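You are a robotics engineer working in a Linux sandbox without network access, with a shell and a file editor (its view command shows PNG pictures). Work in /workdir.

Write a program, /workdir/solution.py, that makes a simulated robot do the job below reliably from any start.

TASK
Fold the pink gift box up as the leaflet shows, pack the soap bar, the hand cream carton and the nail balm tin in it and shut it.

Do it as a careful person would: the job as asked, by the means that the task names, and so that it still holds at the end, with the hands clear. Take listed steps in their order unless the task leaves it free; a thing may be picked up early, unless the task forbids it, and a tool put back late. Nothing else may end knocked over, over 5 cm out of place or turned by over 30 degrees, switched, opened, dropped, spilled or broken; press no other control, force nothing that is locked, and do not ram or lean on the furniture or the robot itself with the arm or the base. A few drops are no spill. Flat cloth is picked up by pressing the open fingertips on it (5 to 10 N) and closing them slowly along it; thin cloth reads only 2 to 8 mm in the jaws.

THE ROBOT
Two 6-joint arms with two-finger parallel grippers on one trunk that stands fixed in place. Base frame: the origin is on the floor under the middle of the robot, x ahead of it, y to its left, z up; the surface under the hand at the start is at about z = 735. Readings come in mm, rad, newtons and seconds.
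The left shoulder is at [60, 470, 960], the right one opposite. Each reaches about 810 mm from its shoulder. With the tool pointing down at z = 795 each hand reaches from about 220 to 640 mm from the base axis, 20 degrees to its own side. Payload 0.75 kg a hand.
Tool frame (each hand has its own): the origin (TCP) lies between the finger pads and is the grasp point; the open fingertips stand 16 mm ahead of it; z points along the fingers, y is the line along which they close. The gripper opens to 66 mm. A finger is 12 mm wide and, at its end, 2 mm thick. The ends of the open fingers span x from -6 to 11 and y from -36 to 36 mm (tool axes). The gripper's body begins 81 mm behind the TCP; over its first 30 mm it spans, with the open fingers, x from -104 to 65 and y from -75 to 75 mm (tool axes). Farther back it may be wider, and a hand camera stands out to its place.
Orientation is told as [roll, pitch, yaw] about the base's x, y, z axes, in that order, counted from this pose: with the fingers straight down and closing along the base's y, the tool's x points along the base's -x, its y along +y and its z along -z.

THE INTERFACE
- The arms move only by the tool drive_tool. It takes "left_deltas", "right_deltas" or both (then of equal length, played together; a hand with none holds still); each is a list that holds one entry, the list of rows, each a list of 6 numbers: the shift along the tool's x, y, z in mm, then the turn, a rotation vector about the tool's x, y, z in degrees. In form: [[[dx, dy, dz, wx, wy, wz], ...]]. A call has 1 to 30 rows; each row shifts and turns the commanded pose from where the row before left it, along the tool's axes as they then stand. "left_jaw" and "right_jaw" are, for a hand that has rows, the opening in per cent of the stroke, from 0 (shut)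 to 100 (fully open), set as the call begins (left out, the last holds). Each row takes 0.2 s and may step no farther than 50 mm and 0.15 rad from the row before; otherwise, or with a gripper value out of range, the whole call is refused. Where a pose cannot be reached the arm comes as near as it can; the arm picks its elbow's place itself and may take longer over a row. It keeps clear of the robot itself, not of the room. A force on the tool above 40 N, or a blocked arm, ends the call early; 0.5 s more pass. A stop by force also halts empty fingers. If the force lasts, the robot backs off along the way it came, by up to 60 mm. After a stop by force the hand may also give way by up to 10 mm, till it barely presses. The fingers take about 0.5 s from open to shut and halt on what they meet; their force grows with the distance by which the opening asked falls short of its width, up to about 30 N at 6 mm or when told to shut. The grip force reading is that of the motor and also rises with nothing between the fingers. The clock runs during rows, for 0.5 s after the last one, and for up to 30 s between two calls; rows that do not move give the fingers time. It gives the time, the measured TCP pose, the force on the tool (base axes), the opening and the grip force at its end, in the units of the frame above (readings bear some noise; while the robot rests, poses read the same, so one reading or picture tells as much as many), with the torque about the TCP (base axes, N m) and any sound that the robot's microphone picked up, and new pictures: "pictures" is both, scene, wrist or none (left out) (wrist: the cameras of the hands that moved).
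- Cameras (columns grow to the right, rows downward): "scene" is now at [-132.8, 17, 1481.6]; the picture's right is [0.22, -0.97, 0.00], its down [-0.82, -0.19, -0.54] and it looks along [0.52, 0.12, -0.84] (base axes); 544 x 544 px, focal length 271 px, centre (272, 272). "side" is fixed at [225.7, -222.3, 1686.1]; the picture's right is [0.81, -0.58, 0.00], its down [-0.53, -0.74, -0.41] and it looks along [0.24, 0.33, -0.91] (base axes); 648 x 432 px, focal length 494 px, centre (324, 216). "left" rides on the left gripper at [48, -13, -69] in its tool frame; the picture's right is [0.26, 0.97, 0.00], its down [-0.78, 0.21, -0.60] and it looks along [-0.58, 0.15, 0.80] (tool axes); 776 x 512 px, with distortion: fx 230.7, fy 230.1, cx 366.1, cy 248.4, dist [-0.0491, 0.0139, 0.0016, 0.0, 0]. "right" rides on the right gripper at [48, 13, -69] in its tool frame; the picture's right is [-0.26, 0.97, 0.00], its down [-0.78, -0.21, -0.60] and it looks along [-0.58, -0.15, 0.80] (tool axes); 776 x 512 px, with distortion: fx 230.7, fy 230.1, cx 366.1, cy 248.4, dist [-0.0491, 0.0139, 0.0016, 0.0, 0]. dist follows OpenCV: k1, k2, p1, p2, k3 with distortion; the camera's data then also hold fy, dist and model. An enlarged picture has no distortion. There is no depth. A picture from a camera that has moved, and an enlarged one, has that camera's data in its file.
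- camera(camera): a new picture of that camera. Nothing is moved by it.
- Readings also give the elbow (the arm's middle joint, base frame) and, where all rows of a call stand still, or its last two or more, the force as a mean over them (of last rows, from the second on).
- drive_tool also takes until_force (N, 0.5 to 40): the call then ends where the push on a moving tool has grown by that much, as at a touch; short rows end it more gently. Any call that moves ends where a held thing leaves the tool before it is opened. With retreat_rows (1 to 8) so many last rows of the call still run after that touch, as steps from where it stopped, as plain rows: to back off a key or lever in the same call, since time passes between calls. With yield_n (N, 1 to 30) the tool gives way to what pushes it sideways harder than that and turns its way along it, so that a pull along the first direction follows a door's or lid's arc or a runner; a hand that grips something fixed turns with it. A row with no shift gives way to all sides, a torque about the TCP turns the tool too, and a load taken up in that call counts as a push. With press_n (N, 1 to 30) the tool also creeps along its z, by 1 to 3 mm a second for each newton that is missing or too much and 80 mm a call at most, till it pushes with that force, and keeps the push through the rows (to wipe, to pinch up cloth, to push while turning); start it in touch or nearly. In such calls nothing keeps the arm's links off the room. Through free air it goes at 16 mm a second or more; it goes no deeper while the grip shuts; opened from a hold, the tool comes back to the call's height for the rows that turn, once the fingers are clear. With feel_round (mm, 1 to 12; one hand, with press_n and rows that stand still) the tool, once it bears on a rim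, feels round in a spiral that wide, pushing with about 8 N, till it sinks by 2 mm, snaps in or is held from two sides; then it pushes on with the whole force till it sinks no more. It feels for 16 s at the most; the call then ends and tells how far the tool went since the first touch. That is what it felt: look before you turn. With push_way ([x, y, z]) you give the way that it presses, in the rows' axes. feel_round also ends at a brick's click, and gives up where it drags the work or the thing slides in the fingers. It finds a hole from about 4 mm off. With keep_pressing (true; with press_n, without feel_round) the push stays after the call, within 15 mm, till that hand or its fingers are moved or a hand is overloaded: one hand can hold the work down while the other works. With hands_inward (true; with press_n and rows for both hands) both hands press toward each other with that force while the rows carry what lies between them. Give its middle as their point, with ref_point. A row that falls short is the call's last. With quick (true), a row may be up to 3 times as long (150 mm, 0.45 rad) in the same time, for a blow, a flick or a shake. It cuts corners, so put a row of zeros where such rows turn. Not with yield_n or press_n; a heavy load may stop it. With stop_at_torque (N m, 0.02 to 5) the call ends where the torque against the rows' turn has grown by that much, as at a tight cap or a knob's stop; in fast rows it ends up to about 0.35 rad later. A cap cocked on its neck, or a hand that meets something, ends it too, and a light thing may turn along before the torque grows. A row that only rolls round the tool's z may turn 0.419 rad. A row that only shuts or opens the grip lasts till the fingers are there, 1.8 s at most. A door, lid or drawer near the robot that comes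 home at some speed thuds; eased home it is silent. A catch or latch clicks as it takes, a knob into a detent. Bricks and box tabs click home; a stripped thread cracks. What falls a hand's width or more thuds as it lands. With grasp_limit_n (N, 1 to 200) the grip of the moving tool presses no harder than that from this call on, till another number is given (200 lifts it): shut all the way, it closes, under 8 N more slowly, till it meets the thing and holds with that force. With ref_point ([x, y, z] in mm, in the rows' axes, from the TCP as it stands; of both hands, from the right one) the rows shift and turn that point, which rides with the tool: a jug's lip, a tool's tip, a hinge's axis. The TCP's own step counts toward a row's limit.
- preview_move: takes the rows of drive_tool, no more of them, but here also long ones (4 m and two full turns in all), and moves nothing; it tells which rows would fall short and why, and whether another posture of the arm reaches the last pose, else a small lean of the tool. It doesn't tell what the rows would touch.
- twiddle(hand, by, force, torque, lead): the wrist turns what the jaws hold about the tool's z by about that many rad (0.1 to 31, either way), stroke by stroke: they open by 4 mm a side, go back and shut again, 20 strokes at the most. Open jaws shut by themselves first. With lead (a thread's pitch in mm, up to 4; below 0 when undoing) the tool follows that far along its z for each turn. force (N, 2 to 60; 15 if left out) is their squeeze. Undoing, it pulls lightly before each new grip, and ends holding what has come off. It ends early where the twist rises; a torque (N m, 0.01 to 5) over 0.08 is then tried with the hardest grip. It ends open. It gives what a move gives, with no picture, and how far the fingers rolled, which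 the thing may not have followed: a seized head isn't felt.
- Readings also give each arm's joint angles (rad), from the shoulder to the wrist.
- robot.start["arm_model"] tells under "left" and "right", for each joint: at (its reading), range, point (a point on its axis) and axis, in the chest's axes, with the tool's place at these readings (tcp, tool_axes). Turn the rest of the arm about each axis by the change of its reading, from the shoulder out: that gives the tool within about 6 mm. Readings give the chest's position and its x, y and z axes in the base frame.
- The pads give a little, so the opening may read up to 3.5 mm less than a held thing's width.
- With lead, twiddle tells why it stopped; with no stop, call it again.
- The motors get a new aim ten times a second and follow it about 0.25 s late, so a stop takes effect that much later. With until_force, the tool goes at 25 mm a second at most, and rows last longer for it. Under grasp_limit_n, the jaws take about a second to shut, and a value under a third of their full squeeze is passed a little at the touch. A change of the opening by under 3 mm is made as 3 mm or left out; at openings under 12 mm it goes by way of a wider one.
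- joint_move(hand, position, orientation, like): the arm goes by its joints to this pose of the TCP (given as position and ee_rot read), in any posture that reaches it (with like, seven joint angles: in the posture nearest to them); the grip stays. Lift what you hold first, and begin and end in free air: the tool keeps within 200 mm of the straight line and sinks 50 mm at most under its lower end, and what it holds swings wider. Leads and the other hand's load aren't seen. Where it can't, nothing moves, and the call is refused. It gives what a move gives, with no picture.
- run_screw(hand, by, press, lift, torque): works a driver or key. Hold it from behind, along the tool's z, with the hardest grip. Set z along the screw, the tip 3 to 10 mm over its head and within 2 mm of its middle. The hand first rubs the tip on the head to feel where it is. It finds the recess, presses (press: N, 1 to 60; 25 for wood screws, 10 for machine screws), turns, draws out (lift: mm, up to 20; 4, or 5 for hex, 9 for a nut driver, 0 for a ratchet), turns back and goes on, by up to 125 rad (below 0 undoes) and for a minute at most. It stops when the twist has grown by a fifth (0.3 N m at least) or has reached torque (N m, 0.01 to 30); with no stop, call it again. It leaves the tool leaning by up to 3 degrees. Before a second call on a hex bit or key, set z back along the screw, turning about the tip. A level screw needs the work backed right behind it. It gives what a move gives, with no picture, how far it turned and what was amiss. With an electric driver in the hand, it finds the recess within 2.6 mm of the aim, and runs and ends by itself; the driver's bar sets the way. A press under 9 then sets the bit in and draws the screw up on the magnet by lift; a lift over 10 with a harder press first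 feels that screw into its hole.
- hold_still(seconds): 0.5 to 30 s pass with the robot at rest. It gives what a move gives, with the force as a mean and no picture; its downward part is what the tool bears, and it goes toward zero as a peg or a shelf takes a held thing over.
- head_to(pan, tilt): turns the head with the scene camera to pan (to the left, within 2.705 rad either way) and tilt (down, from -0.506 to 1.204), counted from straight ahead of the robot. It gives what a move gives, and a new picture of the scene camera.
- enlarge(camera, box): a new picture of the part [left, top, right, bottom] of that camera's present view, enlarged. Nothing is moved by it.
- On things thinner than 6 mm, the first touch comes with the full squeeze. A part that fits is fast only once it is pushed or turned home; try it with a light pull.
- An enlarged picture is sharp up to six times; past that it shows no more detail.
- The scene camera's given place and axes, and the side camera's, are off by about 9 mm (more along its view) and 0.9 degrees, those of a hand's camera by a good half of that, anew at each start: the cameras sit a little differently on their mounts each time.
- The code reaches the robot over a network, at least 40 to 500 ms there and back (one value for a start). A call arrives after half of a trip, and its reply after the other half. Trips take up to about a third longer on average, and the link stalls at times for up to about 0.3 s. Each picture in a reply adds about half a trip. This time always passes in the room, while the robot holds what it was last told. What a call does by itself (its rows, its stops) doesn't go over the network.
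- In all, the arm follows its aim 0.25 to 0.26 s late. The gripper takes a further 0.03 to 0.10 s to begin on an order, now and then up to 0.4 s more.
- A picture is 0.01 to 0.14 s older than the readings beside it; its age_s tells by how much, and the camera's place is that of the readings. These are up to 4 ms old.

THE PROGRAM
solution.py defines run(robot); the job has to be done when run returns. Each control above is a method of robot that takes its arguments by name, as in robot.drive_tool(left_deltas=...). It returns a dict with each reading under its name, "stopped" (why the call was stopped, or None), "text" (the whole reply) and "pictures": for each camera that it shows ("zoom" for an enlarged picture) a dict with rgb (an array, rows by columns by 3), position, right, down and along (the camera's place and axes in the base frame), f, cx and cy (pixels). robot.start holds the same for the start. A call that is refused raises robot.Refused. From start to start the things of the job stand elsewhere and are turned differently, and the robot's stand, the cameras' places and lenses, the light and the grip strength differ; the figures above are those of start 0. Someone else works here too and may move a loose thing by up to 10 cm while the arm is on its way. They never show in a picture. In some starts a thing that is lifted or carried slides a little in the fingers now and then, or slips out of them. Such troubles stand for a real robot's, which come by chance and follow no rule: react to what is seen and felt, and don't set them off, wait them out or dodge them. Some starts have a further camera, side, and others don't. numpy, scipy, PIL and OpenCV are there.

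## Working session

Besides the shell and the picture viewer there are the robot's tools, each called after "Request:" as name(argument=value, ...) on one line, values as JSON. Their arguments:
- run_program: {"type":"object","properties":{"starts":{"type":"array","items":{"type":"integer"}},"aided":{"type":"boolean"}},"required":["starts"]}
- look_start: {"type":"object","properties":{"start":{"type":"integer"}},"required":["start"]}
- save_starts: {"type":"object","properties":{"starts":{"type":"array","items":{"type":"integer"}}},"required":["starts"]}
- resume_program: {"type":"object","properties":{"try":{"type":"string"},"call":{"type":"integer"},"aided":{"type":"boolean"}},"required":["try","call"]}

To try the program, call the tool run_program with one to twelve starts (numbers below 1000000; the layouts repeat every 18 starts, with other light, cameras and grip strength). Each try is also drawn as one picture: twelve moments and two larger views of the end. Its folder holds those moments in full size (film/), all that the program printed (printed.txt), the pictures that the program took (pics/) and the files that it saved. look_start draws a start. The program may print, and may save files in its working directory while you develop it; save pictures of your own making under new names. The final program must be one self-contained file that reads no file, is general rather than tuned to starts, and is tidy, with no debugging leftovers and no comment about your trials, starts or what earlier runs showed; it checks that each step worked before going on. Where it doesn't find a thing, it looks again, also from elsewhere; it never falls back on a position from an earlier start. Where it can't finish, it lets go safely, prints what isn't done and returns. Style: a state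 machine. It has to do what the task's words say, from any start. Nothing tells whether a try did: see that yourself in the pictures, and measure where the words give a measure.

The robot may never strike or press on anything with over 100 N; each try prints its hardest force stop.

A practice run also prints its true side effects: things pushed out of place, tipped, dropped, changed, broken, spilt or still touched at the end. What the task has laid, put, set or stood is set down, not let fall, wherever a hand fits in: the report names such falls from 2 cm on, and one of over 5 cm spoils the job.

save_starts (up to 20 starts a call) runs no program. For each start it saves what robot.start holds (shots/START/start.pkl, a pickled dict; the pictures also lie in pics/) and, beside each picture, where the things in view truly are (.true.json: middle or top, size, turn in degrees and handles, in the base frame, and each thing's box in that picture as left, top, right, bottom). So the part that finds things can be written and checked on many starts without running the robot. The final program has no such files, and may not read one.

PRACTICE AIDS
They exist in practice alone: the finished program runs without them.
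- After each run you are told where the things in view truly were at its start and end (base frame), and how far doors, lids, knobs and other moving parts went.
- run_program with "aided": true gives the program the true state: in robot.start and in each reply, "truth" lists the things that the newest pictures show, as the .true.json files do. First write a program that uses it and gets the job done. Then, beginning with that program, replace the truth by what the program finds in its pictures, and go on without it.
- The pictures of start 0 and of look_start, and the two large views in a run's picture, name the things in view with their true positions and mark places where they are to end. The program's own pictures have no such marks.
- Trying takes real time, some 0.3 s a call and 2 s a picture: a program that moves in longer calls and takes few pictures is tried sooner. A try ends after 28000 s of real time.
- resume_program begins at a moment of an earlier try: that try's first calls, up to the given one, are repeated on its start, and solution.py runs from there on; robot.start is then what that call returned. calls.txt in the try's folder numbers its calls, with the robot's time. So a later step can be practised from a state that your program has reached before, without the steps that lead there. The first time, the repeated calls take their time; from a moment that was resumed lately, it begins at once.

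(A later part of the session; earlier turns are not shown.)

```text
    plan = self.choose(plans, [Stage(self.carton)], "a viewpoint", self.bulk(self.other(arm)))
  File "solution.py", line 765, in choose
    raise Trouble(f"no hand can get at {what}")
<run_path>.Trouble: no hand can get at a viewpoint

start 4: the program ran to its end; ended at 45 s after 19 calls; force stops 0; side effects: none; picture: runs/041_start4/film.png
truly, at the start (base frame, mm): pink gift box middle [326.0, 67.0, 736.0], turned -54.0 degrees; soap bar middle [514.0, -48.0, 750.0], turned -150.0 degrees; pink gift box inside top [327.0, 68.0, 737.0], turned -54.0 degrees; hand cream carton middle [452.0, -125.0, 750.0], turned -68.0 degrees; nail balm tin middle [551.0, -129.0, 749.0], turned -156.0 degrees; pink gift box right front ear middle [321.0, -74.0, 736.0], turned to 0.1 degrees (shut 90.0, open 0.0); pink gift box back wall middle [396.0, 117.0, 736.0], turned to -0.0 degrees (shut 90.0, open 0.0); pink gift box left side middle [261.0, 158.0, 736.0], turned to 0.0 degrees (shut 90.0, open 0.0); pink gift box left back ear middle [330.0, 208.0, 736.0], turned to 0.0 degrees (shut 90.0, open 0.0); pink gift box front wall middle [256.0, 17.0, 736.0], turned to -0.0 degrees (shut 90.0, open 0.0); pink gift box right side middle [391.0, -24.0, 736.0], turned to -0.1 degrees (shut 90.0, open 0.0); pink gift box lid middle [462.0, 165.0, 736.0], turned to 0.0 degrees (shut 90.0, open 0.0); pink gift box wall top middle [233.0, 1.0, 736.0], turned to 0.0 degrees (shut 90.0, open 0.0); pink gift box left front ear middle [191.0, 108.0, 736.0], turned to 0.0 degrees (shut 90.0, open 0.0); pink gift box right back ear middle [460.0, 26.0, 736.0], turned to 0.0 degrees (shut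 90.0, open 0.0); pink gift box inner wall middle [211.0, -15.0, 736.0], turned to 0.0 degrees (shut 90.0, open 0.0)
truly, at the end (base frame, mm): pink gift box middle [326.0, 67.0, 736.0], turned -54.0 degrees; soap bar middle [514.0, -48.0, 750.0], turned -150.0 degrees; pink gift box inside top [327.0, 68.0, 737.0], turned -54.0 degrees; hand cream carton middle [452.0, -125.0, 750.0], turned -68.0 degrees; nail balm tin middle [551.0, -129.0, 749.0], turned -156.0 degrees; pink gift box left lid wing middle [406.0, 250.0, 736.0], turned to 0.0 degrees (shut 90.0, open 0.0); pink gift box left back ear middle [330.0, 208.0, 736.0], turned to 0.0 degrees (shut 90.0, open 0.0); pink gift box left side middle [261.0, 158.0, 736.0], turned to 0.0 degrees (shut 90.0, open 0.0); gift box leaflet middle [669.0, 375.0, 868.0], turned -61.0 degrees; pink gift box lid middle [462.0, 165.0, 736.0], turned to 0.0 degrees (shut 90.0, open 0.0); pink gift box lid flap middle [526.0, 211.0, 736.0], turned to -0.0 degrees (shut 90.0, open 0.0); pink gift box back wall middle [396.0, 117.0, 736.0], turned to -0.0 degrees (shut 90.0, open 0.0); pink gift box left front ear middle [191.0, 108.0, 736.0], turned to 0.0 degrees (shut 90.0, open 0.0); pink gift box right front ear middle [321.0, -74.0, 736.0], turned to 0.1 degrees (shut 90.0, open 0.0); gift goods tray middle [500.0, -103.0, 741.0], turned -156.0 degrees
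truly, parts that move: pink gift box right front ear turns from 90 (shut) to 0 (open) degrees: 0.1 at the start, 0.1 to 0.1 on the way, 0.1 at the end; pink gift box back wall turns from 90 (shut) to 0 (open) degrees: -0 at the start, -0 to -0 on the way, -0 at the end; pink gift box left side turns from 90 (shut) to 0 (open) degrees: 0 at the start, 0 to 0 on the way, 0 at the end; pink gift box left back ear turns from 90 (shut) to 0 (open) degrees: 0 at the start, 0 to 0 on the way, 0 at the end; pink gift box front wall turns from 90 (shut) to 0 (open) degrees: -0 at the start, -0 to -0 on the way, -0 at the end; pink gift box right side turns from 90 (shut) to 0 (open) degrees: -0.1 at the start, -0.1 to -0.1 on the way, -0.1 at the end; pink gift box lid turns from 90 (shut) to 0 (open) degrees: 0 at the start, 0 to 0 on the way, 0 at the end; pink gift box wall top turns from 90 (shut) to 0 (open) degrees: 0 at the start, 0 to 0 on the way, 0 at the end

start 7: the program ran to its end; ended at 101 s after 33 calls; force stops 0; side effects: none; picture: runs/041_start7/film.png
truly, at the start (base frame, mm): pink gift box middle [329.0, 217.0, 736.0], turned -31.0 degrees; soap bar middle [606.0, 38.0, 749.0], turned 174.0 degrees; pink gift box inside top [330.0, 218.0, 737.0], turned -31.0 degrees; hand cream carton middle [510.0, 13.0, 749.0], turned -104.0 degrees; nail balm tin middle [587.0, -50.0, 748.0], turned 168.0 degrees; pink gift box back wall middle [373.0, 291.0, 736.0], turned to -0.0 degrees (shut 90.0, open 0.0); pink gift box lid middle [415.0, 362.0, 736.0], turned to -0.0 degrees (shut 90.0, open 0.0); pink gift box left back ear middle [276.0, 347.0, 736.0], turned to 0.0 degrees (shut 90.0, open 0.0); pink gift box left lid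 wing middle [329.0, 416.0, 736.0], turned to 0.0 degrees (shut 90.0, open 0.0); pink gift box right back ear middle [469.0, 234.0, 736.0], turned to 0.0 degrees (shut 90.0, open 0.0); pink gift box right lid wing middle [504.0, 313.0, 736.0], turned to 0.0 degrees (shut 90.0, open 0.0); pink gift box left side middle [233.0, 275.0, 736.0], turned to -0.0 degrees (shut 90.0, open 0.0); pink gift box lid flap middle [454.0, 429.0, 736.0], turned to -0.0 degrees (shut 90.0, open 0.0); pink gift box right side middle [426.0, 160.0, 736.0], turned to -0.0 degrees (shut 90.0, open 0.0); pink gift box front wall middle [285.0, 144.0, 736.0], turned to -0.0 degrees (shut 90.0, open 0.0); pink gift box right front ear middle [381.0, 86.0, 736.0], turned to -0.0 degrees (shut 90.0, open 0.0)
truly, at the end (base frame, mm): pink gift box middle [329.0, 217.0, 736.0], turned -31.0 degrees; soap bar middle [606.0, 38.0, 749.0], turned 174.0 degrees; pink gift box inside top [330.0, 218.0, 737.0], turned -31.0 degrees; hand cream carton middle [510.0, 13.0, 749.0], turned -104.0 degrees; nail balm tin middle [587.0, -50.0, 748.0], turned 168.0 degrees; pink gift box left lid wing middle [329.0, 416.0, 736.0], turned to 0.0 degrees (shut 90.0, open 0.0); pink gift box left back ear middle [276.0, 347.0, 736.0], turned to 0.0 degrees (shut 90.0, open 0.0); pink gift box lid middle [415.0, 362.0, 736.0], turned to -0.0 degrees (shut 90.0, open 0.0); pink gift box lid flap middle [454.0, 429.0, 736.0], turned to -0.0 degrees (shut 90.0, open 0.0); pink gift box back wall middle [373.0, 291.0, 736.0], turned to -0.0 degrees (shut 90.0, open 0.0); pink gift box left side middle [233.0, 275.0, 736.0], turned to -0.0 degrees (shut 90.0, open 0.0); pink gift box right lid wing middle [504.0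, 313.0, 736.0], turned to 0.0 degrees (shut 90.0, open 0.0); pink gift box right back ear middle [469.0, 234.0, 736.0], turned to 0.0 degrees (shut 90.0, open 0.0); pink gift box left front ear middle [189.0, 200.0, 736.0], turned to -0.0 degrees (shut 90.0, open 0.0); pink gift box right side middle [426.0, 160.0, 736.0], turned to -0.0 degrees (shut 90.0, open 0.0); pink gift box front wall middle [285.0, 144.0, 736.0], turned to -0.0 degrees (shut 90.0, open 0.0)
truly, parts that move: pink gift box back wall turns from 90 (shut) to 0 (open) degrees: -0 at the start, -0 to -0 on the way, -0 at the end; pink gift box lid turns from 90 (shut) to 0 (open) degrees: -0 at the start, -0 to -0 on the way, -0 at the end; pink gift box left back ear turns from 90 (shut) to 0 (open) degrees: 0 at the start, 0 to 0 on the way, 0 at the end; pink gift box left lid wing turns from 90 (shut) to 0 (open) degrees: 0 at the start, 0 to 0 on the way, 0 at the end; pink gift box right back ear turns from 90 (shut) to 0 (open) degrees: 0 at the start, 0 to 0 on the way, 0 at the end; pink gift box right lid wing turns from 90 (shut) to 0 (open) degrees: 0 at the start, 0 to 0 on the way, 0 at the end; pink gift box left side turns from 90 (shut) to 0 (open) degrees: -0 at the start, -0 to -0 on the way, -0 at the end; pink gift box lid flap turns from 90 (shut) to 0 (open) degrees: -0 at the start, -0 to -0 on the way, -0 at the end

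start 8: the program ran to its end; ended at 88 s after 33 calls; force stops 0; side effects: none; picture: runs/041_start8/film.png
truly, at the start (base frame, mm): pink gift box middle [326.0, 227.0, 736.0], turned -55.0 degrees; soap bar middle [534.0, 81.0, 750.0], turned -170.0 degrees; pink gift box inside top [327.0, 228.0, 737.0], turned -55.0 degrees; hand cream carton middle [449.0, 29.0, 750.0], turned -88.0 degrees; nail balm tin middle [540.0, -9.0, 749.0], turned -176.0 degrees; pink gift box right front ear middle [319.0, 86.0, 736.0], turned to 0.0 degrees (shut 90.0, open 0.0); gift goods tray middle [501.0, 33.0, 740.0], turned -176.0 degrees; pink gift box back wall middle [397.0, 276.0, 736.0], turned to 0.0 degrees (shut 90.0, open 0.0); pink gift box right side middle [390.0, 135.0, 736.0], turned to -0.1 degrees (shut 90.0, open 0.0); pink gift box left side middle [263.0, 320.0, 736.0], turned to 0.0 degrees (shut 90.0, open 0.0); pink gift box front wall middle [256.0, 179.0, 736.0], turned to 0.0 degrees (shut 90.0, open 0.0); pink gift box left back ear middle [333.0, 368.0, 736.0], turned to 0.0 degrees (shut 90.0, open 0.0); pink gift box wall top middle [233.0, 163.0, 736.0], turned to -0.0 degrees (shut 90.0, open 0.0); pink gift box right back ear middle [460.0, 184.0, 736.0], turned to 0.0 degrees (shut 90.0, open 0.0); pink gift box left front ear middle [192.0, 270.0, 736.0], turned to -0.0 degrees (shut 90.0, open 0.0); pink gift box lid middle [464.0, 323.0, 736.0], turned to 0.0 degrees (shut 90.0, open 0.0)
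truly, at the end (base frame, mm): pink gift box middle [326.0, 227.0, 736.0], turned -55.0 degrees; soap bar middle [534.0, 81.0, 750.0], turned -170.0 degrees; pink gift box inside top [327.0, 228.0, 737.0], turned -55.0 degrees; hand cream carton middle [449.0, 29.0, 750.0], turned -88.0 degrees; nail balm tin middle [540.0, -9.0, 749.0], turned -176.0 degrees; pink gift box left back ear middle [333.0, 368.0, 736.0], turned to 0.0 degrees (shut 90.0, open 0.0); pink gift box left lid wing middle [409.0, 408.0, 736.0], turned to 0.0 degrees (shut 90.0, open 0.0); pink gift box left side middle [263.0, 320.0, 736.0], turned to 0.0 degrees (shut 90.0, open 0.0); pink gift box back wall middle [397.0, 276.0, 736.0], turned to 0.0 degrees (shut 90.0, open 0.0); pink gift box lid middle [464.0, 323.0, 736.0], turned to 0.0 degrees (shut 90.0, open 0.0); gift box leaflet middle [583.0, 523.0, 868.0], turned -39.0 degrees; pink gift box left front ear middle [192.0, 270.0, 736.0], turned to -0.0 degrees (shut 90.0, open 0.0); pink gift box lid flap middle [528.0, 367.0, 736.0], turned to -0.0 degrees (shut 90.0, open 0.0); pink gift box front wall middle [256.0, 179.0, 736.0], turned to 0.0 degrees (shut 90.0, open 0.0); pink gift box right lid wing middle [525.0, 241.0, 736.0], turned to -0.0 degrees (shut 90.0, open 0.0); pink gift box right back ear middle [460.0, 184.0, 736.0], turned to 0.0 degrees (shut 90.0, open 0.0)
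truly, parts that move: pink gift box right front ear turns from 90 (shut) to 0 (open) degrees: 0 at the start, 0 to 0 on the way, 0 at the end; pink gift box back wall turns from 90 (shut) to 0 (open) degrees: 0 at the start, 0 to 0 on the way, 0 at the end; pink gift box right side turns from 90 (shut) to 0 (open) degrees: -0.1 at the start, -0.1 to -0.1 on the way, -0.1 at the end; pink gift box left side turns from 90 (shut) to 0 (open) degrees: 0 at the start, 0 to 0 on the way, 0 at the end; pink gift box front wall turns from 90 (shut) to 0 (open) degrees: 0 at the start, 0 to 0 on the way, 0 at the end; pink gift box left back ear turns from 90 (shut) to 0 (open) degrees: 0 at the start, 0 to 0 on the way, 0 at the end; pink gift box wall top turns from 90 (shut) to 0 (open) degrees: -0 at the start, -0 to -0 on the way, -0 at the end; pink gift box right back ear turns from 90 (shut) to 0 (open) degrees: 0 at the start, 0 to 0 on the way, 0 at the end

start 10: the program ran to its end; ended at 80 s after 33 calls; force stops 0; side effects: none; picture: runs/041_start10/film.png
truly, at the start (base frame, mm): pink gift box middle [360.0, -26.0, 736.0], turned -50.0 degrees; soap bar middle [662.0, -126.0, 749.0], turned 165.0 degrees; pink gift box inside top [361.0, -26.0, 737.0], turned -50.0 degrees; hand cream carton middle [564.0, -137.0, 749.0], turned -113.0 degrees; nail balm tin middle [630.0, -210.0, 748.0], turned 159.0 degrees; pink gift box left side middle [288.0, 60.0, 736.0], turned to -0.0 degrees (shut 90.0, open 0.0); pink gift box left front ear middle [222.0, 4.0, 736.0], turned to -0.0 degrees (shut 90.0, open 0.0); pink gift box right front ear middle [364.0, -167.0, 736.0], turned to -0.0 degrees (shut 90.0, open 0.0); pink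 gift box left back ear middle [354.0, 114.0, 736.0], turned to 0.0 degrees (shut 90.0, open 0.0); pink gift box front wall middle [294.0, -81.0, 736.0], turned to -0.0 degrees (shut 90.0, open 0.0); pink gift box wall top middle [272.0, -99.0, 736.0], turned to -0.0 degrees (shut 90.0, open 0.0); pink gift box back wall middle [426.0, 28.0, 736.0], turned to -0.0 degrees (shut 90.0, open 0.0); pink gift box inner wall middle [250.0, -117.0, 736.0], turned to -0.0 degrees (shut 90.0, open 0.0); pink gift box right side middle [431.0, -113.0, 736.0], turned to -0.0 degrees (shut 90.0, open 0.0); pink gift box left lid wing middle [426.0, 161.0, 736.0], turned to 0.0 degrees (shut 90.0, open 0.0); pink gift box lid middle [489.0, 81.0, 736.0], turned to -0.0 degrees (shut 90.0, open 0.0)
truly, at the end (base frame, mm): pink gift box middle [360.0, -26.0, 736.0], turned -50.0 degrees; soap bar middle [662.0, -126.0, 749.0], turned 165.0 degrees; pink gift box inside top [361.0, -26.0, 737.0], turned -50.0 degrees; hand cream carton middle [564.0, -137.0, 749.0], turned -113.0 degrees; nail balm tin middle [630.0, -210.0, 748.0], turned 159.0 degrees; pink gift box right front ear middle [364.0, -167.0, 736.0], turned to -0.0 degrees (shut 90.0, open 0.0); pink gift box left lid wing middle [426.0, 161.0, 736.0], turned to 0.0 degrees (shut 90.0, open 0.0); pink gift box left back ear middle [354.0, 114.0, 736.0], turned to 0.0 degrees (shut 90.0, open 0.0); pink gift box inner wall middle [250.0, -117.0, 736.0], turned to -0.0 degrees (shut 90.0, open 0.0); pink gift box wall top middle [272.0, -99.0, 736.0], turned to -0.0 degrees (shut 90.0, open 0.0); pink gift box right side middle [431.0, -113.0, 736.0], turned to -0.0 degrees (shut 90.0, open 0.0); pink gift box front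 wall middle [294.0, -81.0, 736.0], turned to -0.0 degrees (shut 90.0, open 0.0); pink gift box left side middle [288.0, 60.0, 736.0], turned to -0.0 degrees (shut 90.0, open 0.0); pink gift box lid flap middle [549.0, 131.0, 736.0], turned to -0.0 degrees (shut 90.0, open 0.0)
truly, parts that move: pink gift box left side turns from 90 (shut) to 0 (open) degrees: -0 at the start, -0 to -0 on the way, -0 at the end; pink gift box left front ear turns from 90 (shut) to 0 (open) degrees: -0 at the start, -0 to -0 on the way, -0 at the end; pink gift box right front ear turns from 90 (shut) to 0 (open) degrees: -0 at the start, -0 to -0 on the way, -0 at the end; pink gift box left back ear turns from 90 (shut) to 0 (open) degrees: 0 at the start, 0 to 0 on the way, 0 at the end; pink gift box front wall turns from 90 (shut) to 0 (open) degrees: -0 at the start, -0 to -0 on the way, -0 at the end; pink gift box wall top turns from 90 (shut) to 0 (open) degrees: -0 at the start, -0 to -0 on the way, -0 at the end; pink gift box back wall turns from 90 (shut) to 0 (open) degrees: -0 at the start, -0 to -0 on the way, -0 at the end; pink gift box inner wall turns from 90 (shut) to 0 (open) degrees: -0 at the start, -0 to -0 on the way, -0 at the end

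start 12: the program ran to its end; ended at 46 s after 19 calls; force stops 0; side effects: none; picture: runs/041_start12/film.png
truly, at the start (base frame, mm): pink gift box middle [261.0, 170.0, 736.0], turned -49.0 degrees; soap bar middle [578.0, 22.0, 749.0], turned -160.0 degrees; pink gift box inside top [262.0, 171.0, 737.0], turned -49.0 degrees; hand cream carton middle [503.0, -43.0, 749.0], turned -78.0 degrees; nail balm tin middle [599.0, -66.0, 748.0], turned -166.0 degrees; pink gift box right back ear middle [399.0, 142.0, 736.0], turned to 0.0 degrees (shut 90.0, open 0.0); pink gift box back wall middle [326.0, 227.0, 736.0], turned to -0.0 degrees (shut 90.0, open 0.0); pink gift box right lid wing middle [457.0, 206.0, 736.0], turned to 0.0 degrees (shut 90.0, open 0.0); pink gift box right side middle [335.0, 86.0, 736.0], turned to -0.0 degrees (shut 90.0, open 0.0); pink gift box lid middle [387.0, 281.0, 736.0], turned to -0.0 degrees (shut 90.0, open 0.0); pink gift box lid flap middle [446.0, 332.0, 736.0], turned to -0.0 degrees (shut 90.0, open 0.0); pink gift box right front ear middle [270.0, 29.0, 736.0], turned to -0.0 degrees (shut 90.0, open 0.0); pink gift box left back ear middle [252.0, 310.0, 736.0], turned to 0.0 degrees (shut 90.0, open 0.0); pink gift box front wall middle [197.0, 114.0, 736.0], turned to -0.0 degrees (shut 90.0, open 0.0); pink gift box left lid wing middle [323.0, 359.0, 736.0], turned to 0.0 degrees (shut 90.0, open 0.0); pink gift box left side middle [187.0, 254.0, 736.0], turned to -0.0 degrees (shut 90.0, open 0.0)
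truly, at the end (base frame, mm): pink gift box middle [261.0, 170.0, 736.0], turned -49.0 degrees; soap bar middle [578.0, 22.0, 749.0], turned -160.0 degrees; pink gift box inside top [262.0, 171.0, 737.0], turned -49.0 degrees; hand cream carton middle [503.0, -43.0, 749.0], turned -78.0 degrees; nail balm tin middle [599.0, -66.0, 748.0], turned -166.0 degrees; pink gift box left lid wing middle [323.0, 359.0, 736.0], turned to 0.0 degrees (shut 90.0, open 0.0); pink gift box left back ear middle [252.0, 310.0, 736.0], turned to 0.0 degrees (shut 90.0, open 0.0); pink gift box lid flap middle [446.0, 332.0, 736.0], turned to -0.0 degrees (shut 90.0, open 0.0); pink gift box lid middle [387.0, 281.0, 736.0], turned to -0.0 degrees (shut 90.0, open 0.0); pink gift box back wall middle [326.0, 227.0, 736.0], turned to -0.0 degrees (shut 90.0, open 0.0); gift box leaflet middle [613.0, 417.0, 868.0], turned -52.0 degrees; pink gift box left side middle [187.0, 254.0, 736.0], turned to -0.0 degrees (shut 90.0, open 0.0); pink gift box right lid wing middle [457.0, 206.0, 736.0], turned to 0.0 degrees (shut 90.0, open 0.0); pink gift box right back ear middle [399.0, 142.0, 736.0], turned to 0.0 degrees (shut 90.0, open 0.0); pink gift box front wall middle [197.0, 114.0, 736.0], turned to -0.0 degrees (shut 90.0, open 0.0); pink gift box right side middle [335.0, 86.0, 736.0], turned to -0.0 degrees (shut 90.0, open 0.0)
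truly, parts that move: pink gift box right back ear turns from 90 (shut) to 0 (open) degrees: 0 at the start, 0 to 0 on the way, 0 at the end; pink gift box back wall turns from 90 (shut) to 0 (open) degrees: -0 at the start, -0 to -0 on the way, -0 at the end; pink gift box right lid wing turns from 90 (shut) to 0 (open) degrees: 0 at the start, 0 to 0 on the way, 0 at the end; pink gift box right side turns from 90 (shut) to 0 (open) degrees: -0 at the start, -0 to -0 on the way, -0 at the end; pink gift box lid turns from 90 (shut) to 0 (open) degrees: -0 at the start, -0 to -0 on the way, -0 at the end; pink gift box lid flap turns from 90 (shut) to 0 (open) degrees: -0 at the start, -0 to -0 on the way, -0 at the end; pink gift box right front ear turns from 90 (shut) to 0 (open) degrees: -0 at the start, -0 to -0 on the way, -0 at the end; pink gift box left back ear turns from 90 (shut) to 0 (open) degrees: 0 at the start, 0 to 0 on the way, 0 at the end

start 13: the program ran to its end; ended at 94 s after 33 calls; force stops 0; side effects: none; picture: runs/041_start13/film.png
truly, at the start (base frame, mm): pink gift box middle [274.0, 149.0, 736.0], turned -81.0 degrees; soap bar middle [547.0, -80.0, 750.0], turned 82.0 degrees; pink gift box inside top [275.0, 149.0, 737.0], turned -81.0 degrees; hand cream carton middle [526.0, 16.0, 751.0], turned 164.0 degrees; nail balm tin middle [460.0, -58.0, 749.0], turned 76.0 degrees; pink gift box back wall middle [359.0, 163.0, 736.0], turned to -0.0 degrees (shut 90.0, open 0.0); pink gift box lid middle [440.0, 177.0, 736.0], turned to 0.0 degrees (shut 90.0, open 0.0); pink gift box left back ear middle [340.0, 273.0, 736.0], turned to -0.0 degrees (shut 90.0, open 0.0); pink gift box left lid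 wing middle [426.0, 278.0, 736.0], turned to -0.0 degrees (shut 90.0, open 0.0); pink gift box left side middle [256.0, 260.0, 736.0], turned to -0.0 degrees (shut 90.0, open 0.0); pink gift box right back ear middle [376.0, 53.0, 736.0], turned to -0.0 degrees (shut 90.0, open 0.0); pink gift box lid flap middle [516.0, 189.0, 736.0], turned to 0.0 degrees (shut 90.0, open 0.0); pink gift box right lid wing middle [460.0, 77.0, 736.0], turned to -0.1 degrees (shut 90.0, open 0.0); pink gift box right side middle [293.0, 38.0, 736.0], turned to 0.0 degrees (shut 90.0, open 0.0); pink gift box front wall middle [190.0, 135.0, 736.0], turned to 0.0 degrees (shut 90.0, open 0.0); pink gift box left front ear middle [171.0, 245.0, 736.0], turned to 0.0 degrees (shut 90.0, open 0.0)
truly, at the end (base frame, mm): pink gift box middle [274.0, 149.0, 736.0], turned -81.0 degrees; soap bar middle [547.0, -80.0, 750.0], turned 82.0 degrees; pink gift box inside top [275.0, 149.0, 737.0], turned -81.0 degrees; hand cream carton middle [526.0, 16.0, 751.0], turned 164.0 degrees; nail balm tin middle [460.0, -58.0, 749.0], turned 76.0 degrees; pink gift box left back ear middle [340.0, 273.0, 736.0], turned to -0.0 degrees (shut 90.0, open 0.0); pink gift box left lid wing middle [426.0, 278.0, 736.0], turned to -0.0 degrees (shut 90.0, open 0.0); pink gift box left side middle [256.0, 260.0, 736.0], turned to -0.0 degrees (shut 90.0, open 0.0); gift box leaflet middle [611.0, 423.0, 868.0], turned -39.0 degrees; pink gift box left front ear middle [171.0, 245.0, 736.0], turned to 0.0 degrees (shut 90.0, open 0.0); pink gift box back wall middle [359.0, 163.0, 736.0], turned to -0.0 degrees (shut 90.0, open 0.0); pink gift box lid middle [440.0, 177.0, 736.0], turned to 0.0 degrees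 (shut 90.0, open 0.0); pink gift box lid flap middle [516.0, 189.0, 736.0], turned to 0.0 degrees (shut 90.0, open 0.0); pink gift box front wall middle [190.0, 135.0, 736.0], turned to 0.0 degrees (shut 90.0, open 0.0)
truly, parts that move: pink gift box back wall turns from 90 (shut) to 0 (open) degrees: -0 at the start, -0 to -0 on the way, -0 at the end; pink gift box lid turns from 90 (shut) to 0 (open) degrees: 0 at the start, 0 to 0 on the way, 0 at the end; pink gift box left back ear turns from 90 (shut) to 0 (open) degrees: -0 at the start, -0 to -0 on the way, -0 at the end; pink gift box left lid wing turns from 90 (shut) to 0 (open) degrees: -0 at the start, -0 to -0 on the way, -0 at the end; pink gift box left side turns from 90 (shut) to 0 (open) degrees: -0 at the start, -0 to -0 on the way, -0 at the end; pink gift box right back ear turns from 90 (shut) to 0 (open) degrees: -0 at the start, -0 to -0 on the way, -0 at the end; pink gift box lid flap turns from 90 (shut) to 0 (open) degrees: 0 at the start, 0 to 0 on the way, 0 at the end; pink gift box right lid wing turns from 90 (shut) to 0 (open) degrees: -0.1 at the start, -0.1 to -0.1 on the way, -0.1 at the end

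start 14: the program crashed; ended at 51 s after 17 calls; force stops 0; side effects: none; picture: runs/041_start14/film.png
truly, at the start (base frame, mm): pink gift box middle [280.0, -8.0, 736.0], turned -104.0 degrees; soap bar middle [442.0, -280.0, 749.0], turned 176.0 degrees; pink gift box inside top [281.0, -9.0, 737.0], turned -104.0 degrees; hand cream carton middle [348.0, -310.0, 749.0], turned -102.0 degrees; nail balm tin middle [427.0, -369.0, 748.0], turned 170.0 degrees; pink gift box back wall middle [363.0, -29.0, 736.0], turned to -0.0 degrees (shut 90.0, open 0.0); pink gift box left back ear middle [389.0, 80.0, 736.0], turned to 0.0 degrees (shut 90.0, open 0.0); pink gift box lid middle [443.0, -49.0, 736.0], turned to -0.0 degrees (shut 90.0, open 0.0); pink gift box left side middle [307.0, 100.0, 736.0], turned to -0.0 degrees (shut 90.0, open 0.0); pink gift box left lid wing middle [470.0, 50.0, 736.0], turned to 0.0 degrees (shut 90.0, open 0.0); pink gift box right back ear middle [336.0, -137.0, 736.0], turned to 0.0 degrees (shut 90.0, open 0.0); pink gift box right side middle [253.0, -117.0, 736.0], turned to -0.0 degrees (shut 90.0, open 0.0); pink gift box front wall middle [197.0, 12.0, 736.0], turned to -0.0 degrees (shut 90.0, open 0.0); pink gift box right lid wing middle [422.0, -148.0, 736.0], turned to 0.0 degrees (shut 90.0, open 0.0); pink gift box lid flap middle [518.0, -67.0, 736.0], turned to -0.0 degrees (shut 90.0, open 0.0); pink gift box left front ear middle [223.0, 121.0, 736.0], turned to -0.0 degrees (shut 90.0, open 0.0)
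truly, at the end (base frame, mm): pink gift box middle [280.0, -8.0, 736.0], turned -104.0 degrees; soap bar middle [442.0, -280.0, 749.0], turned 176.0 degrees; pink gift box inside top [281.0, -9.0, 737.0], turned -104.0 degrees; hand cream carton middle [348.0, -310.0, 749.0], turned -102.0 degrees; nail balm tin middle [427.0, -369.0, 748.0], turned 170.0 degrees; gift goods tray middle [399.0, -318.0, 739.0], turned 170.0 degrees; pink gift box right back ear middle [336.0, -137.0, 736.0], turned to 0.0 degrees (shut 90.0, open 0.0); pink gift box right lid wing middle [422.0, -148.0, 736.0], turned to 0.0 degrees (shut 90.0, open 0.0); pink gift box right side middle [253.0, -117.0, 736.0], turned to -0.0 degrees (shut 90.0, open 0.0); pink gift box left front ear middle [223.0, 121.0, 736.0], turned to -0.0 degrees (shut 90.0, open 0.0); pink gift box left side middle [307.0, 100.0, 736.0], turned to -0.0 degrees (shut 90.0, open 0.0); pink gift box left back ear middle [389.0, 80.0, 736.0], turned to 0.0 degrees (shut 90.0, open 0.0); pink gift box right front ear middle [169.0, -96.0, 736.0], turned to -0.0 degrees (shut 90.0, open 0.0)
truly, parts that move: pink gift box back wall turns from 90 (shut) to 0 (open) degrees: -0 at the start, -0 to -0 on the way, -0 at the end; pink gift box left back ear turns from 90 (shut) to 0 (open) degrees: 0 at the start, 0 to 0 on the way, 0 at the end; pink gift box lid turns from 90 (shut) to 0 (open) degrees: -0 at the start, -0 to -0 on the way, -0 at the end; pink gift box left side turns from 90 (shut) to 0 (open) degrees: -0 at the start, -0 to -0 on the way, -0 at the end; pink gift box left lid wing turns from 90 (shut) to 0 (open) degrees: 0 at the start, 0 to 0 on the way, 0 at the end; pink gift box right back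 ear turns from 90 (shut) to 0 (open) degrees: 0 at the start, 0 to 0 on the way, 0 at the end; pink gift box right side turns from 90 (shut) to 0 (open) degrees: -0 at the start, -0 to -0 on the way, -0 at the end; pink gift box front wall turns from 90 (shut) to 0 (open) degrees: -0 at the start, -0 to -0 on the way, -0 at the end
Traceback (most recent call last):
  File "solution.py", line 1014, in run
    say(m.calibrate(),xyy(m.carton.pose),m.head_error(m.head.pose.p)-m.head.pose.p,np.degrees(rotvec(m.head_error.R)))
        ~~~~~~~~~~~^^
  File "solution.py", line 948, in calibrate
    self.visit(arm, *viewpoint)
    ~~~~~~~~~~^^^^^^^^^^^^^^^^^
  File "solution.py", line 919, in visit
    plan = self.choose(plans, [Stage(self.carton)], "a viewpoint", self.bulk(self.other(arm)))
  File "solution.py", line 765, in choose
    raise Trouble(f"no hand can get at {what}")
<run_path>.Trouble: no hand can get at a viewpoint

start 15: the program ran to its end; ended at 83 s after 33 calls; force stops 0; side effects: none; picture: runs/041_start15/film.png
truly, at the start (base frame, mm): pink gift box middle [360.0, 236.0, 736.0], turned -55.0 degrees; soap bar middle [477.0, -120.0, 749.0], turned -26.0 degrees; pink gift box inside top [361.0, 237.0, 737.0], turned -55.0 degrees; hand cream carton middle [575.0, -129.0, 749.0], turned 56.0 degrees; nail balm tin middle [524.0, -44.0, 748.0], turned -32.0 degrees; pink gift box right front ear middle [353.0, 95.0, 736.0], turned to -0.0 degrees (shut 90.0, open 0.0); pink gift box front wall middle [289.0, 187.0, 736.0], turned to -0.0 degrees (shut 90.0, open 0.0); pink gift box wall top middle [266.0, 171.0, 736.0], turned to -0.0 degrees (shut 90.0, open 0.0); gift goods tray middle [531.0, -101.0, 739.0], turned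 -32.0 degrees; pink gift box inner wall middle [243.0, 155.0, 736.0], turned to -0.0 degrees (shut 90.0, open 0.0); pink gift box right side middle [424.0, 144.0, 736.0], turned to -0.0 degrees (shut 90.0, open 0.0); pink gift box left front ear middle [225.0, 278.0, 736.0], turned to -0.0 degrees (shut 90.0, open 0.0); pink gift box right back ear middle [493.0, 194.0, 736.0], turned to 0.0 degrees (shut 90.0, open 0.0); pink gift box back wall middle [430.0, 285.0, 736.0], turned to -0.0 degrees (shut 90.0, open 0.0); pink gift box left side middle [295.0, 328.0, 736.0], turned to -0.0 degrees (shut 90.0, open 0.0); pink gift box left back ear middle [365.0, 377.0, 736.0], turned to 0.0 degrees (shut 90.0, open 0.0)
truly, at the end (base frame, mm): pink gift box middle [360.0, 236.0, 736.0], turned -55.0 degrees; soap bar middle [477.0, -120.0, 749.0], turned -26.0 degrees; pink gift box inside top [361.0, 237.0, 737.0], turned -55.0 degrees; hand cream carton middle [575.0, -129.0, 749.0], turned 56.0 degrees; nail balm tin middle [524.0, -44.0, 748.0], turned -32.0 degrees; pink gift box left back ear middle [365.0, 377.0, 736.0], turned to 0.0 degrees (shut 90.0, open 0.0); pink gift box left side middle [295.0, 328.0, 736.0], turned to -0.0 degrees (shut 90.0, open 0.0); pink gift box left lid wing middle [441.0, 418.0, 736.0], turned to 0.0 degrees (shut 90.0, open 0.0); pink gift box back wall middle [430.0, 285.0, 736.0], turned to -0.0 degrees (shut 90.0, open 0.0); pink gift box left front ear middle [225.0, 278.0, 736.0], turned to -0.0 degrees (shut 90.0, open 0.0); pink gift box lid middle [497.0, 333.0, 736.0], turned to -0.0 degrees (shut 90.0, open 0.0); pink gift box front wall middle [289.0, 187.0, 736.0], turned to -0.0 degrees (shut 90.0, open 0.0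); pink gift box lid flap middle [561.0, 377.0, 736.0], turned to -0.0 degrees (shut 90.0, open 0.0); pink gift box wall top middle [266.0, 171.0, 736.0], turned to -0.0 degrees (shut 90.0, open 0.0); gift box leaflet middle [670.0, 439.0, 868.0], turned -51.0 degrees; pink gift box inner wall middle [243.0, 155.0, 736.0], turned to -0.0 degrees (shut 90.0, open 0.0)
truly, parts that move: pink gift box right front ear turns from 90 (shut) to 0 (open) degrees: -0 at the start, -0 to -0 on the way, -0 at the end; pink gift box front wall turns from 90 (shut) to 0 (open) degrees: -0 at the start, -0 to -0 on the way, -0 at the end; pink gift box wall top turns from 90 (shut) to 0 (open) degrees: -0 at the start, -0 to -0 on the way, -0 at the end; pink gift box inner wall turns from 90 (shut) to 0 (open) degrees: -0 at the start, -0 to -0 on the way, -0 at the end; pink gift box right side turns from 90 (shut) to 0 (open) degrees: -0 at the start, -0 to -0 on the way, -0 at the end; pink gift box left front ear turns from 90 (shut) to 0 (open) degrees: -0 at the start, -0 to -0 on the way, -0 at the end; pink gift box right back ear turns from 90 (shut) to 0 (open) degrees: 0 at the start, 0 to 0 on the way, 0 at the end; pink gift box back wall turns from 90 (shut) to 0 (open) degrees: -0 at the start, -0 to -0 on the way, -0 at the end

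start 16: the program ran to its end; ended at 82 s after 33 calls; force stops 0; side effects: none; picture: runs/041_start16/film.png
truly, at the start (base frame, mm): pink gift box middle [316.0, 256.0, 736.0], turned -66.0 degrees; soap bar middle [522.0, 39.0, 749.0], turned -71.0 degrees; pink gift box inside top [317.0, 256.0, 737.0], turned -66.0 degrees; hand cream carton middle [585.0, -36.0, 749.0], turned 11.0 degrees; nail balm tin middle [609.0, 59.0, 748.0], turned -77.0 degrees; pink gift box left back ear middle [349.0, 392.0, 736.0], turned to 0.0 degrees (shut 90.0, open 0.0); pink gift box back wall middle [394.0, 290.0, 736.0], turned to -0.0 degrees (shut 90.0, open 0.0); pink gift box left lid wing middle [432.0, 418.0, 736.0], turned to 0.0 degrees (shut 90.0, open 0.0); pink gift box lid middle [470.0, 323.0, 736.0], turned to -0.0 degrees (shut 90.0, open 0.0); pink gift box left side middle [271.0, 358.0, 736.0], turned to -0.0 degrees (shut 90.0, open 0.0); pink gift box lid flap middle [541.0, 354.0, 736.0], turned to -0.0 degrees (shut 90.0, open 0.0); pink gift box right lid wing middle [513.0, 231.0, 736.0], turned to 0.0 degrees (shut 90.0, open 0.0); pink gift box right back ear middle [439.0, 188.0, 736.0], turned to 0.0 degrees (shut 90.0, open 0.0); gift box leaflet middle [601.0, 528.0, 868.0], turned -40.0 degrees; pink gift box right front ear middle [282.0, 119.0, 736.0], turned to -0.0 degrees (shut 90.0, open 0.0); pink gift box right side middle [361.0, 153.0, 736.0], turned to -0.0 degrees (shut 90.0, open 0.0)
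truly, at the end (base frame, mm): pink gift box middle [316.0, 256.0, 736.0], turned -66.0 degrees; soap bar middle [522.0, 39.0, 749.0], turned -71.0 degrees; pink gift box inside top [317.0, 256.0, 737.0], turned -66.0 degrees; hand cream carton middle [585.0, -36.0, 749.0], turned 11.0 degrees; nail balm tin middle [609.0, 59.0, 748.0], turned -77.0 degrees; pink gift box left back ear middle [349.0, 392.0, 736.0], turned to 0.0 degrees (shut 90.0, open 0.0); pink gift box left side middle [271.0, 358.0, 736.0], turned to -0.0 degrees (shut 90.0, open 0.0); pink gift box left lid wing middle [432.0, 418.0, 736.0], turned to 0.0 degrees (shut 90.0, open 0.0); pink gift box back wall middle [394.0, 290.0, 736.0], turned to -0.0 degrees (shut 90.0, open 0.0); pink gift box left front ear middle [192.0, 323.0, 736.0], turned to -0.0 degrees (shut 90.0, open 0.0); pink gift box lid middle [470.0, 323.0, 736.0], turned to -0.0 degrees (shut 90.0, open 0.0); pink gift box front wall middle [237.0, 221.0, 736.0], turned to -0.0 degrees (shut 90.0, open 0.0); gift box leaflet middle [601.0, 528.0, 868.0], turned -40.0 degrees; pink gift box lid flap middle [541.0, 354.0, 736.0], turned to -0.0 degrees (shut 90.0, open 0.0); pink gift box wall top middle [211.0, 210.0, 736.0], turned to -0.0 degrees (shut 90.0, open 0.0); pink gift box right back ear middle [439.0, 188.0, 736.0], turned to 0.0 degrees (shut 90.0, open 0.0)
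truly, parts that move: pink gift box left back ear turns from 90 (shut) to 0 (open) degrees: 0 at the start, 0 to 0 on the way, 0 at the end; pink gift box back wall turns from 90 (shut) to 0 (open) degrees: -0 at the start, -0 to -0 on the way, -0 at the end; pink gift box left lid wing turns from 90 (shut) to 0 (open) degrees: 0 at the start, 0 to 0 on the way, 0 at the end; pink gift box lid turns from 90 (shut) to 0 (open) degrees: -0 at the start, -0 to -0 on the way, -0 at the end; pink gift box left side turns from 90 (shut) to 0 (open) degrees: -0 at the start, -0 to -0 on the way, -0 at the end; pink gift box lid flap turns from 90 (shut) to 0 (open) degrees: -0 at the start, -0 to -0 on the way, -0 at the end; pink gift box right lid wing turns from 90 (shut) to 0 (open) degrees: 0 at the start, 0 to 0 on the way, 0 at the end; pink gift box right back ear turns from 90 (shut) to 0 (open) degrees: 0 at the start, 0 to 0 on the way, 0 at the end
```

```bash
cd /workdir; for i in 0 1 2 4 7 8 10 12 13 14 15 16; do f=runs/041_start$i/out.txt; echo "$i $(grep -c ^cal $f) $(grep ^cal $f | tail -1 | sed 's/.*\] \[/[/') $(grep '^True\|^False\|HALT' $f | cut -c1-100)"; done
```

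```text
0 12 [0.7 0.7 0.8 1.4 1.1 0.9 0.7 1.2 0.7 0.8 0.8 0.7] True [317.3  89.5 -52.2] [-8.5  8.2  8.2] [-1.   0.3 -0.9]
1 12 [0.7 0.9 1.4 0.3 0.8 0.8 0.8 0.9 1.1 1.2 0.7 0.7] True [362.   96.3 -65.2] [12.7 -1.  -8.4] [ 1.1  1.7 -0.2]
2 6 [1.6 0.7 1.3 0.8 1.1 0.8] 
4 3 [0.8 1.4 0.6] False [330.4  61.4 -54. ] [0. 0. 0.] [0. 0. 0.]
7 12 [0.8 1.1 0.6 0.5 0.7 0.4 1.6 1.5 0.9 1.2 1.1 1.1] True [329.  216.6 -30.5] [ 3.8  3.4 -0.6] [-0.6  0.4  0.4]
8 12 [0.9 0.9 0.4 0.7 0.6 0.6 1.1 1.4 0.8 1.  0.8 1.6] True [326.7 223.3 -55.6] [-0.9  2.1 -2. ] [-0.  -0.2  0.1]
10 11 [0.9 0.5 0.8 0.8 0.7 1.3 1.7 0.5 1.4 0.9 1. ] True [366.3 -23.5 -50. ] [10.7  1.5 13.5] [-1.2  1.3 -0.1]
12 0  False [260. 170. -48.] [0. 0. 0.] [0. 0. 0.]
13 12 [1.1 1.2 1.4 0.9 0.9 1.1 1.2 2.1 0.6 1.  1.5 1. ] True [270.9 145.5 -80.8] [-5.4 10.9 16.7] [ 0.6 -0.1 -0.1]
14 6 [1.  0.6 1.5 0.3 0.7 0.6] 
15 12 [0.8 0.9 1.7 0.5 1.  1.6 1.  0.5 0.8 0.9 0.7 1.2] True [356.6 235.4 -55.3] [-2.7  6.4 17.1] [-0.   0.6  0.2]
16 12 [1.1 1.  0.9 0.7 1.  0.8 1.2 0.8 0.6 1.  1.1 0.9] True [318.3 257.4 -66.2] [12.5  7.9 -1.4] [-0.6  0.7 -0.2]
```

```bash
cd /workdir && ls && ls src dev old tmp | head -150 && wc -l src/*.py dev/*.py && cat mk.sh lg.sh
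```

```text
__pycache__
dev
lg.sh
mk.sh
old
pics
runs
sheet.py
shots
solution.py
src
start0
tmp
dev:
devkit.py
e1.py
fake.py
kin.py
lib0.py
prim.py

old:
devkit.py
fake.py
prim.py

src:
a_base.py
b_arm.py
c_motion.py
d_finger.py
e_box.py
f_plan.py
g_scene.py
k_watch.py

tmp:
H.npy
a.png
an1.py
an2.py
an3.py
an4.py
an5.py
an6.py
an7.py
b.png
c1.py
chk.py
env.py
fing.py
flat.py
lay.py
lay2.py
m0.png
m1.png
poses.npy
t1.py
truth.py
views.pkl
viz.py
  143 src/a_base.py
  140 src/b_arm.py
  128 src/c_motion.py
   53 src/d_finger.py
  131 src/e_box.py
  235 src/f_plan.py
   41 src/g_scene.py
   92 src/k_watch.py
   43 dev/devkit.py
   16 dev/e1.py
   18 dev/fake.py
   34 dev/kin.py
   51 dev/lib0.py
  526 dev/prim.py
 1651 total
#!/bin/bash
# mk.sh experiment.py [checkpoint.pkl]
cat src/[a-z]_*.py dev/devkit.py $1 > solution.py
if [ -n "$2" ]; then python3 -c "
import base64,sys,re
f='$2'; n=re.search(r'_(\d+)\.pkl',f).group(1)
print('CK=',base64.b64encode(open(f,'rb').read())); print('CKN=',n); print(f,'call',n,file=sys.stderr)" >> solution.py; fi
python3 -m py_compile solution.py
cut -c1-200 $(ls -d /workdir/runs/*|tail -1)/out.txt | sed -E 's/(fro|rim|inn|lef|rig|lfe|lbe|rfe|rbe)=(8[6-9]|9[0-2]) ?//g'
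```

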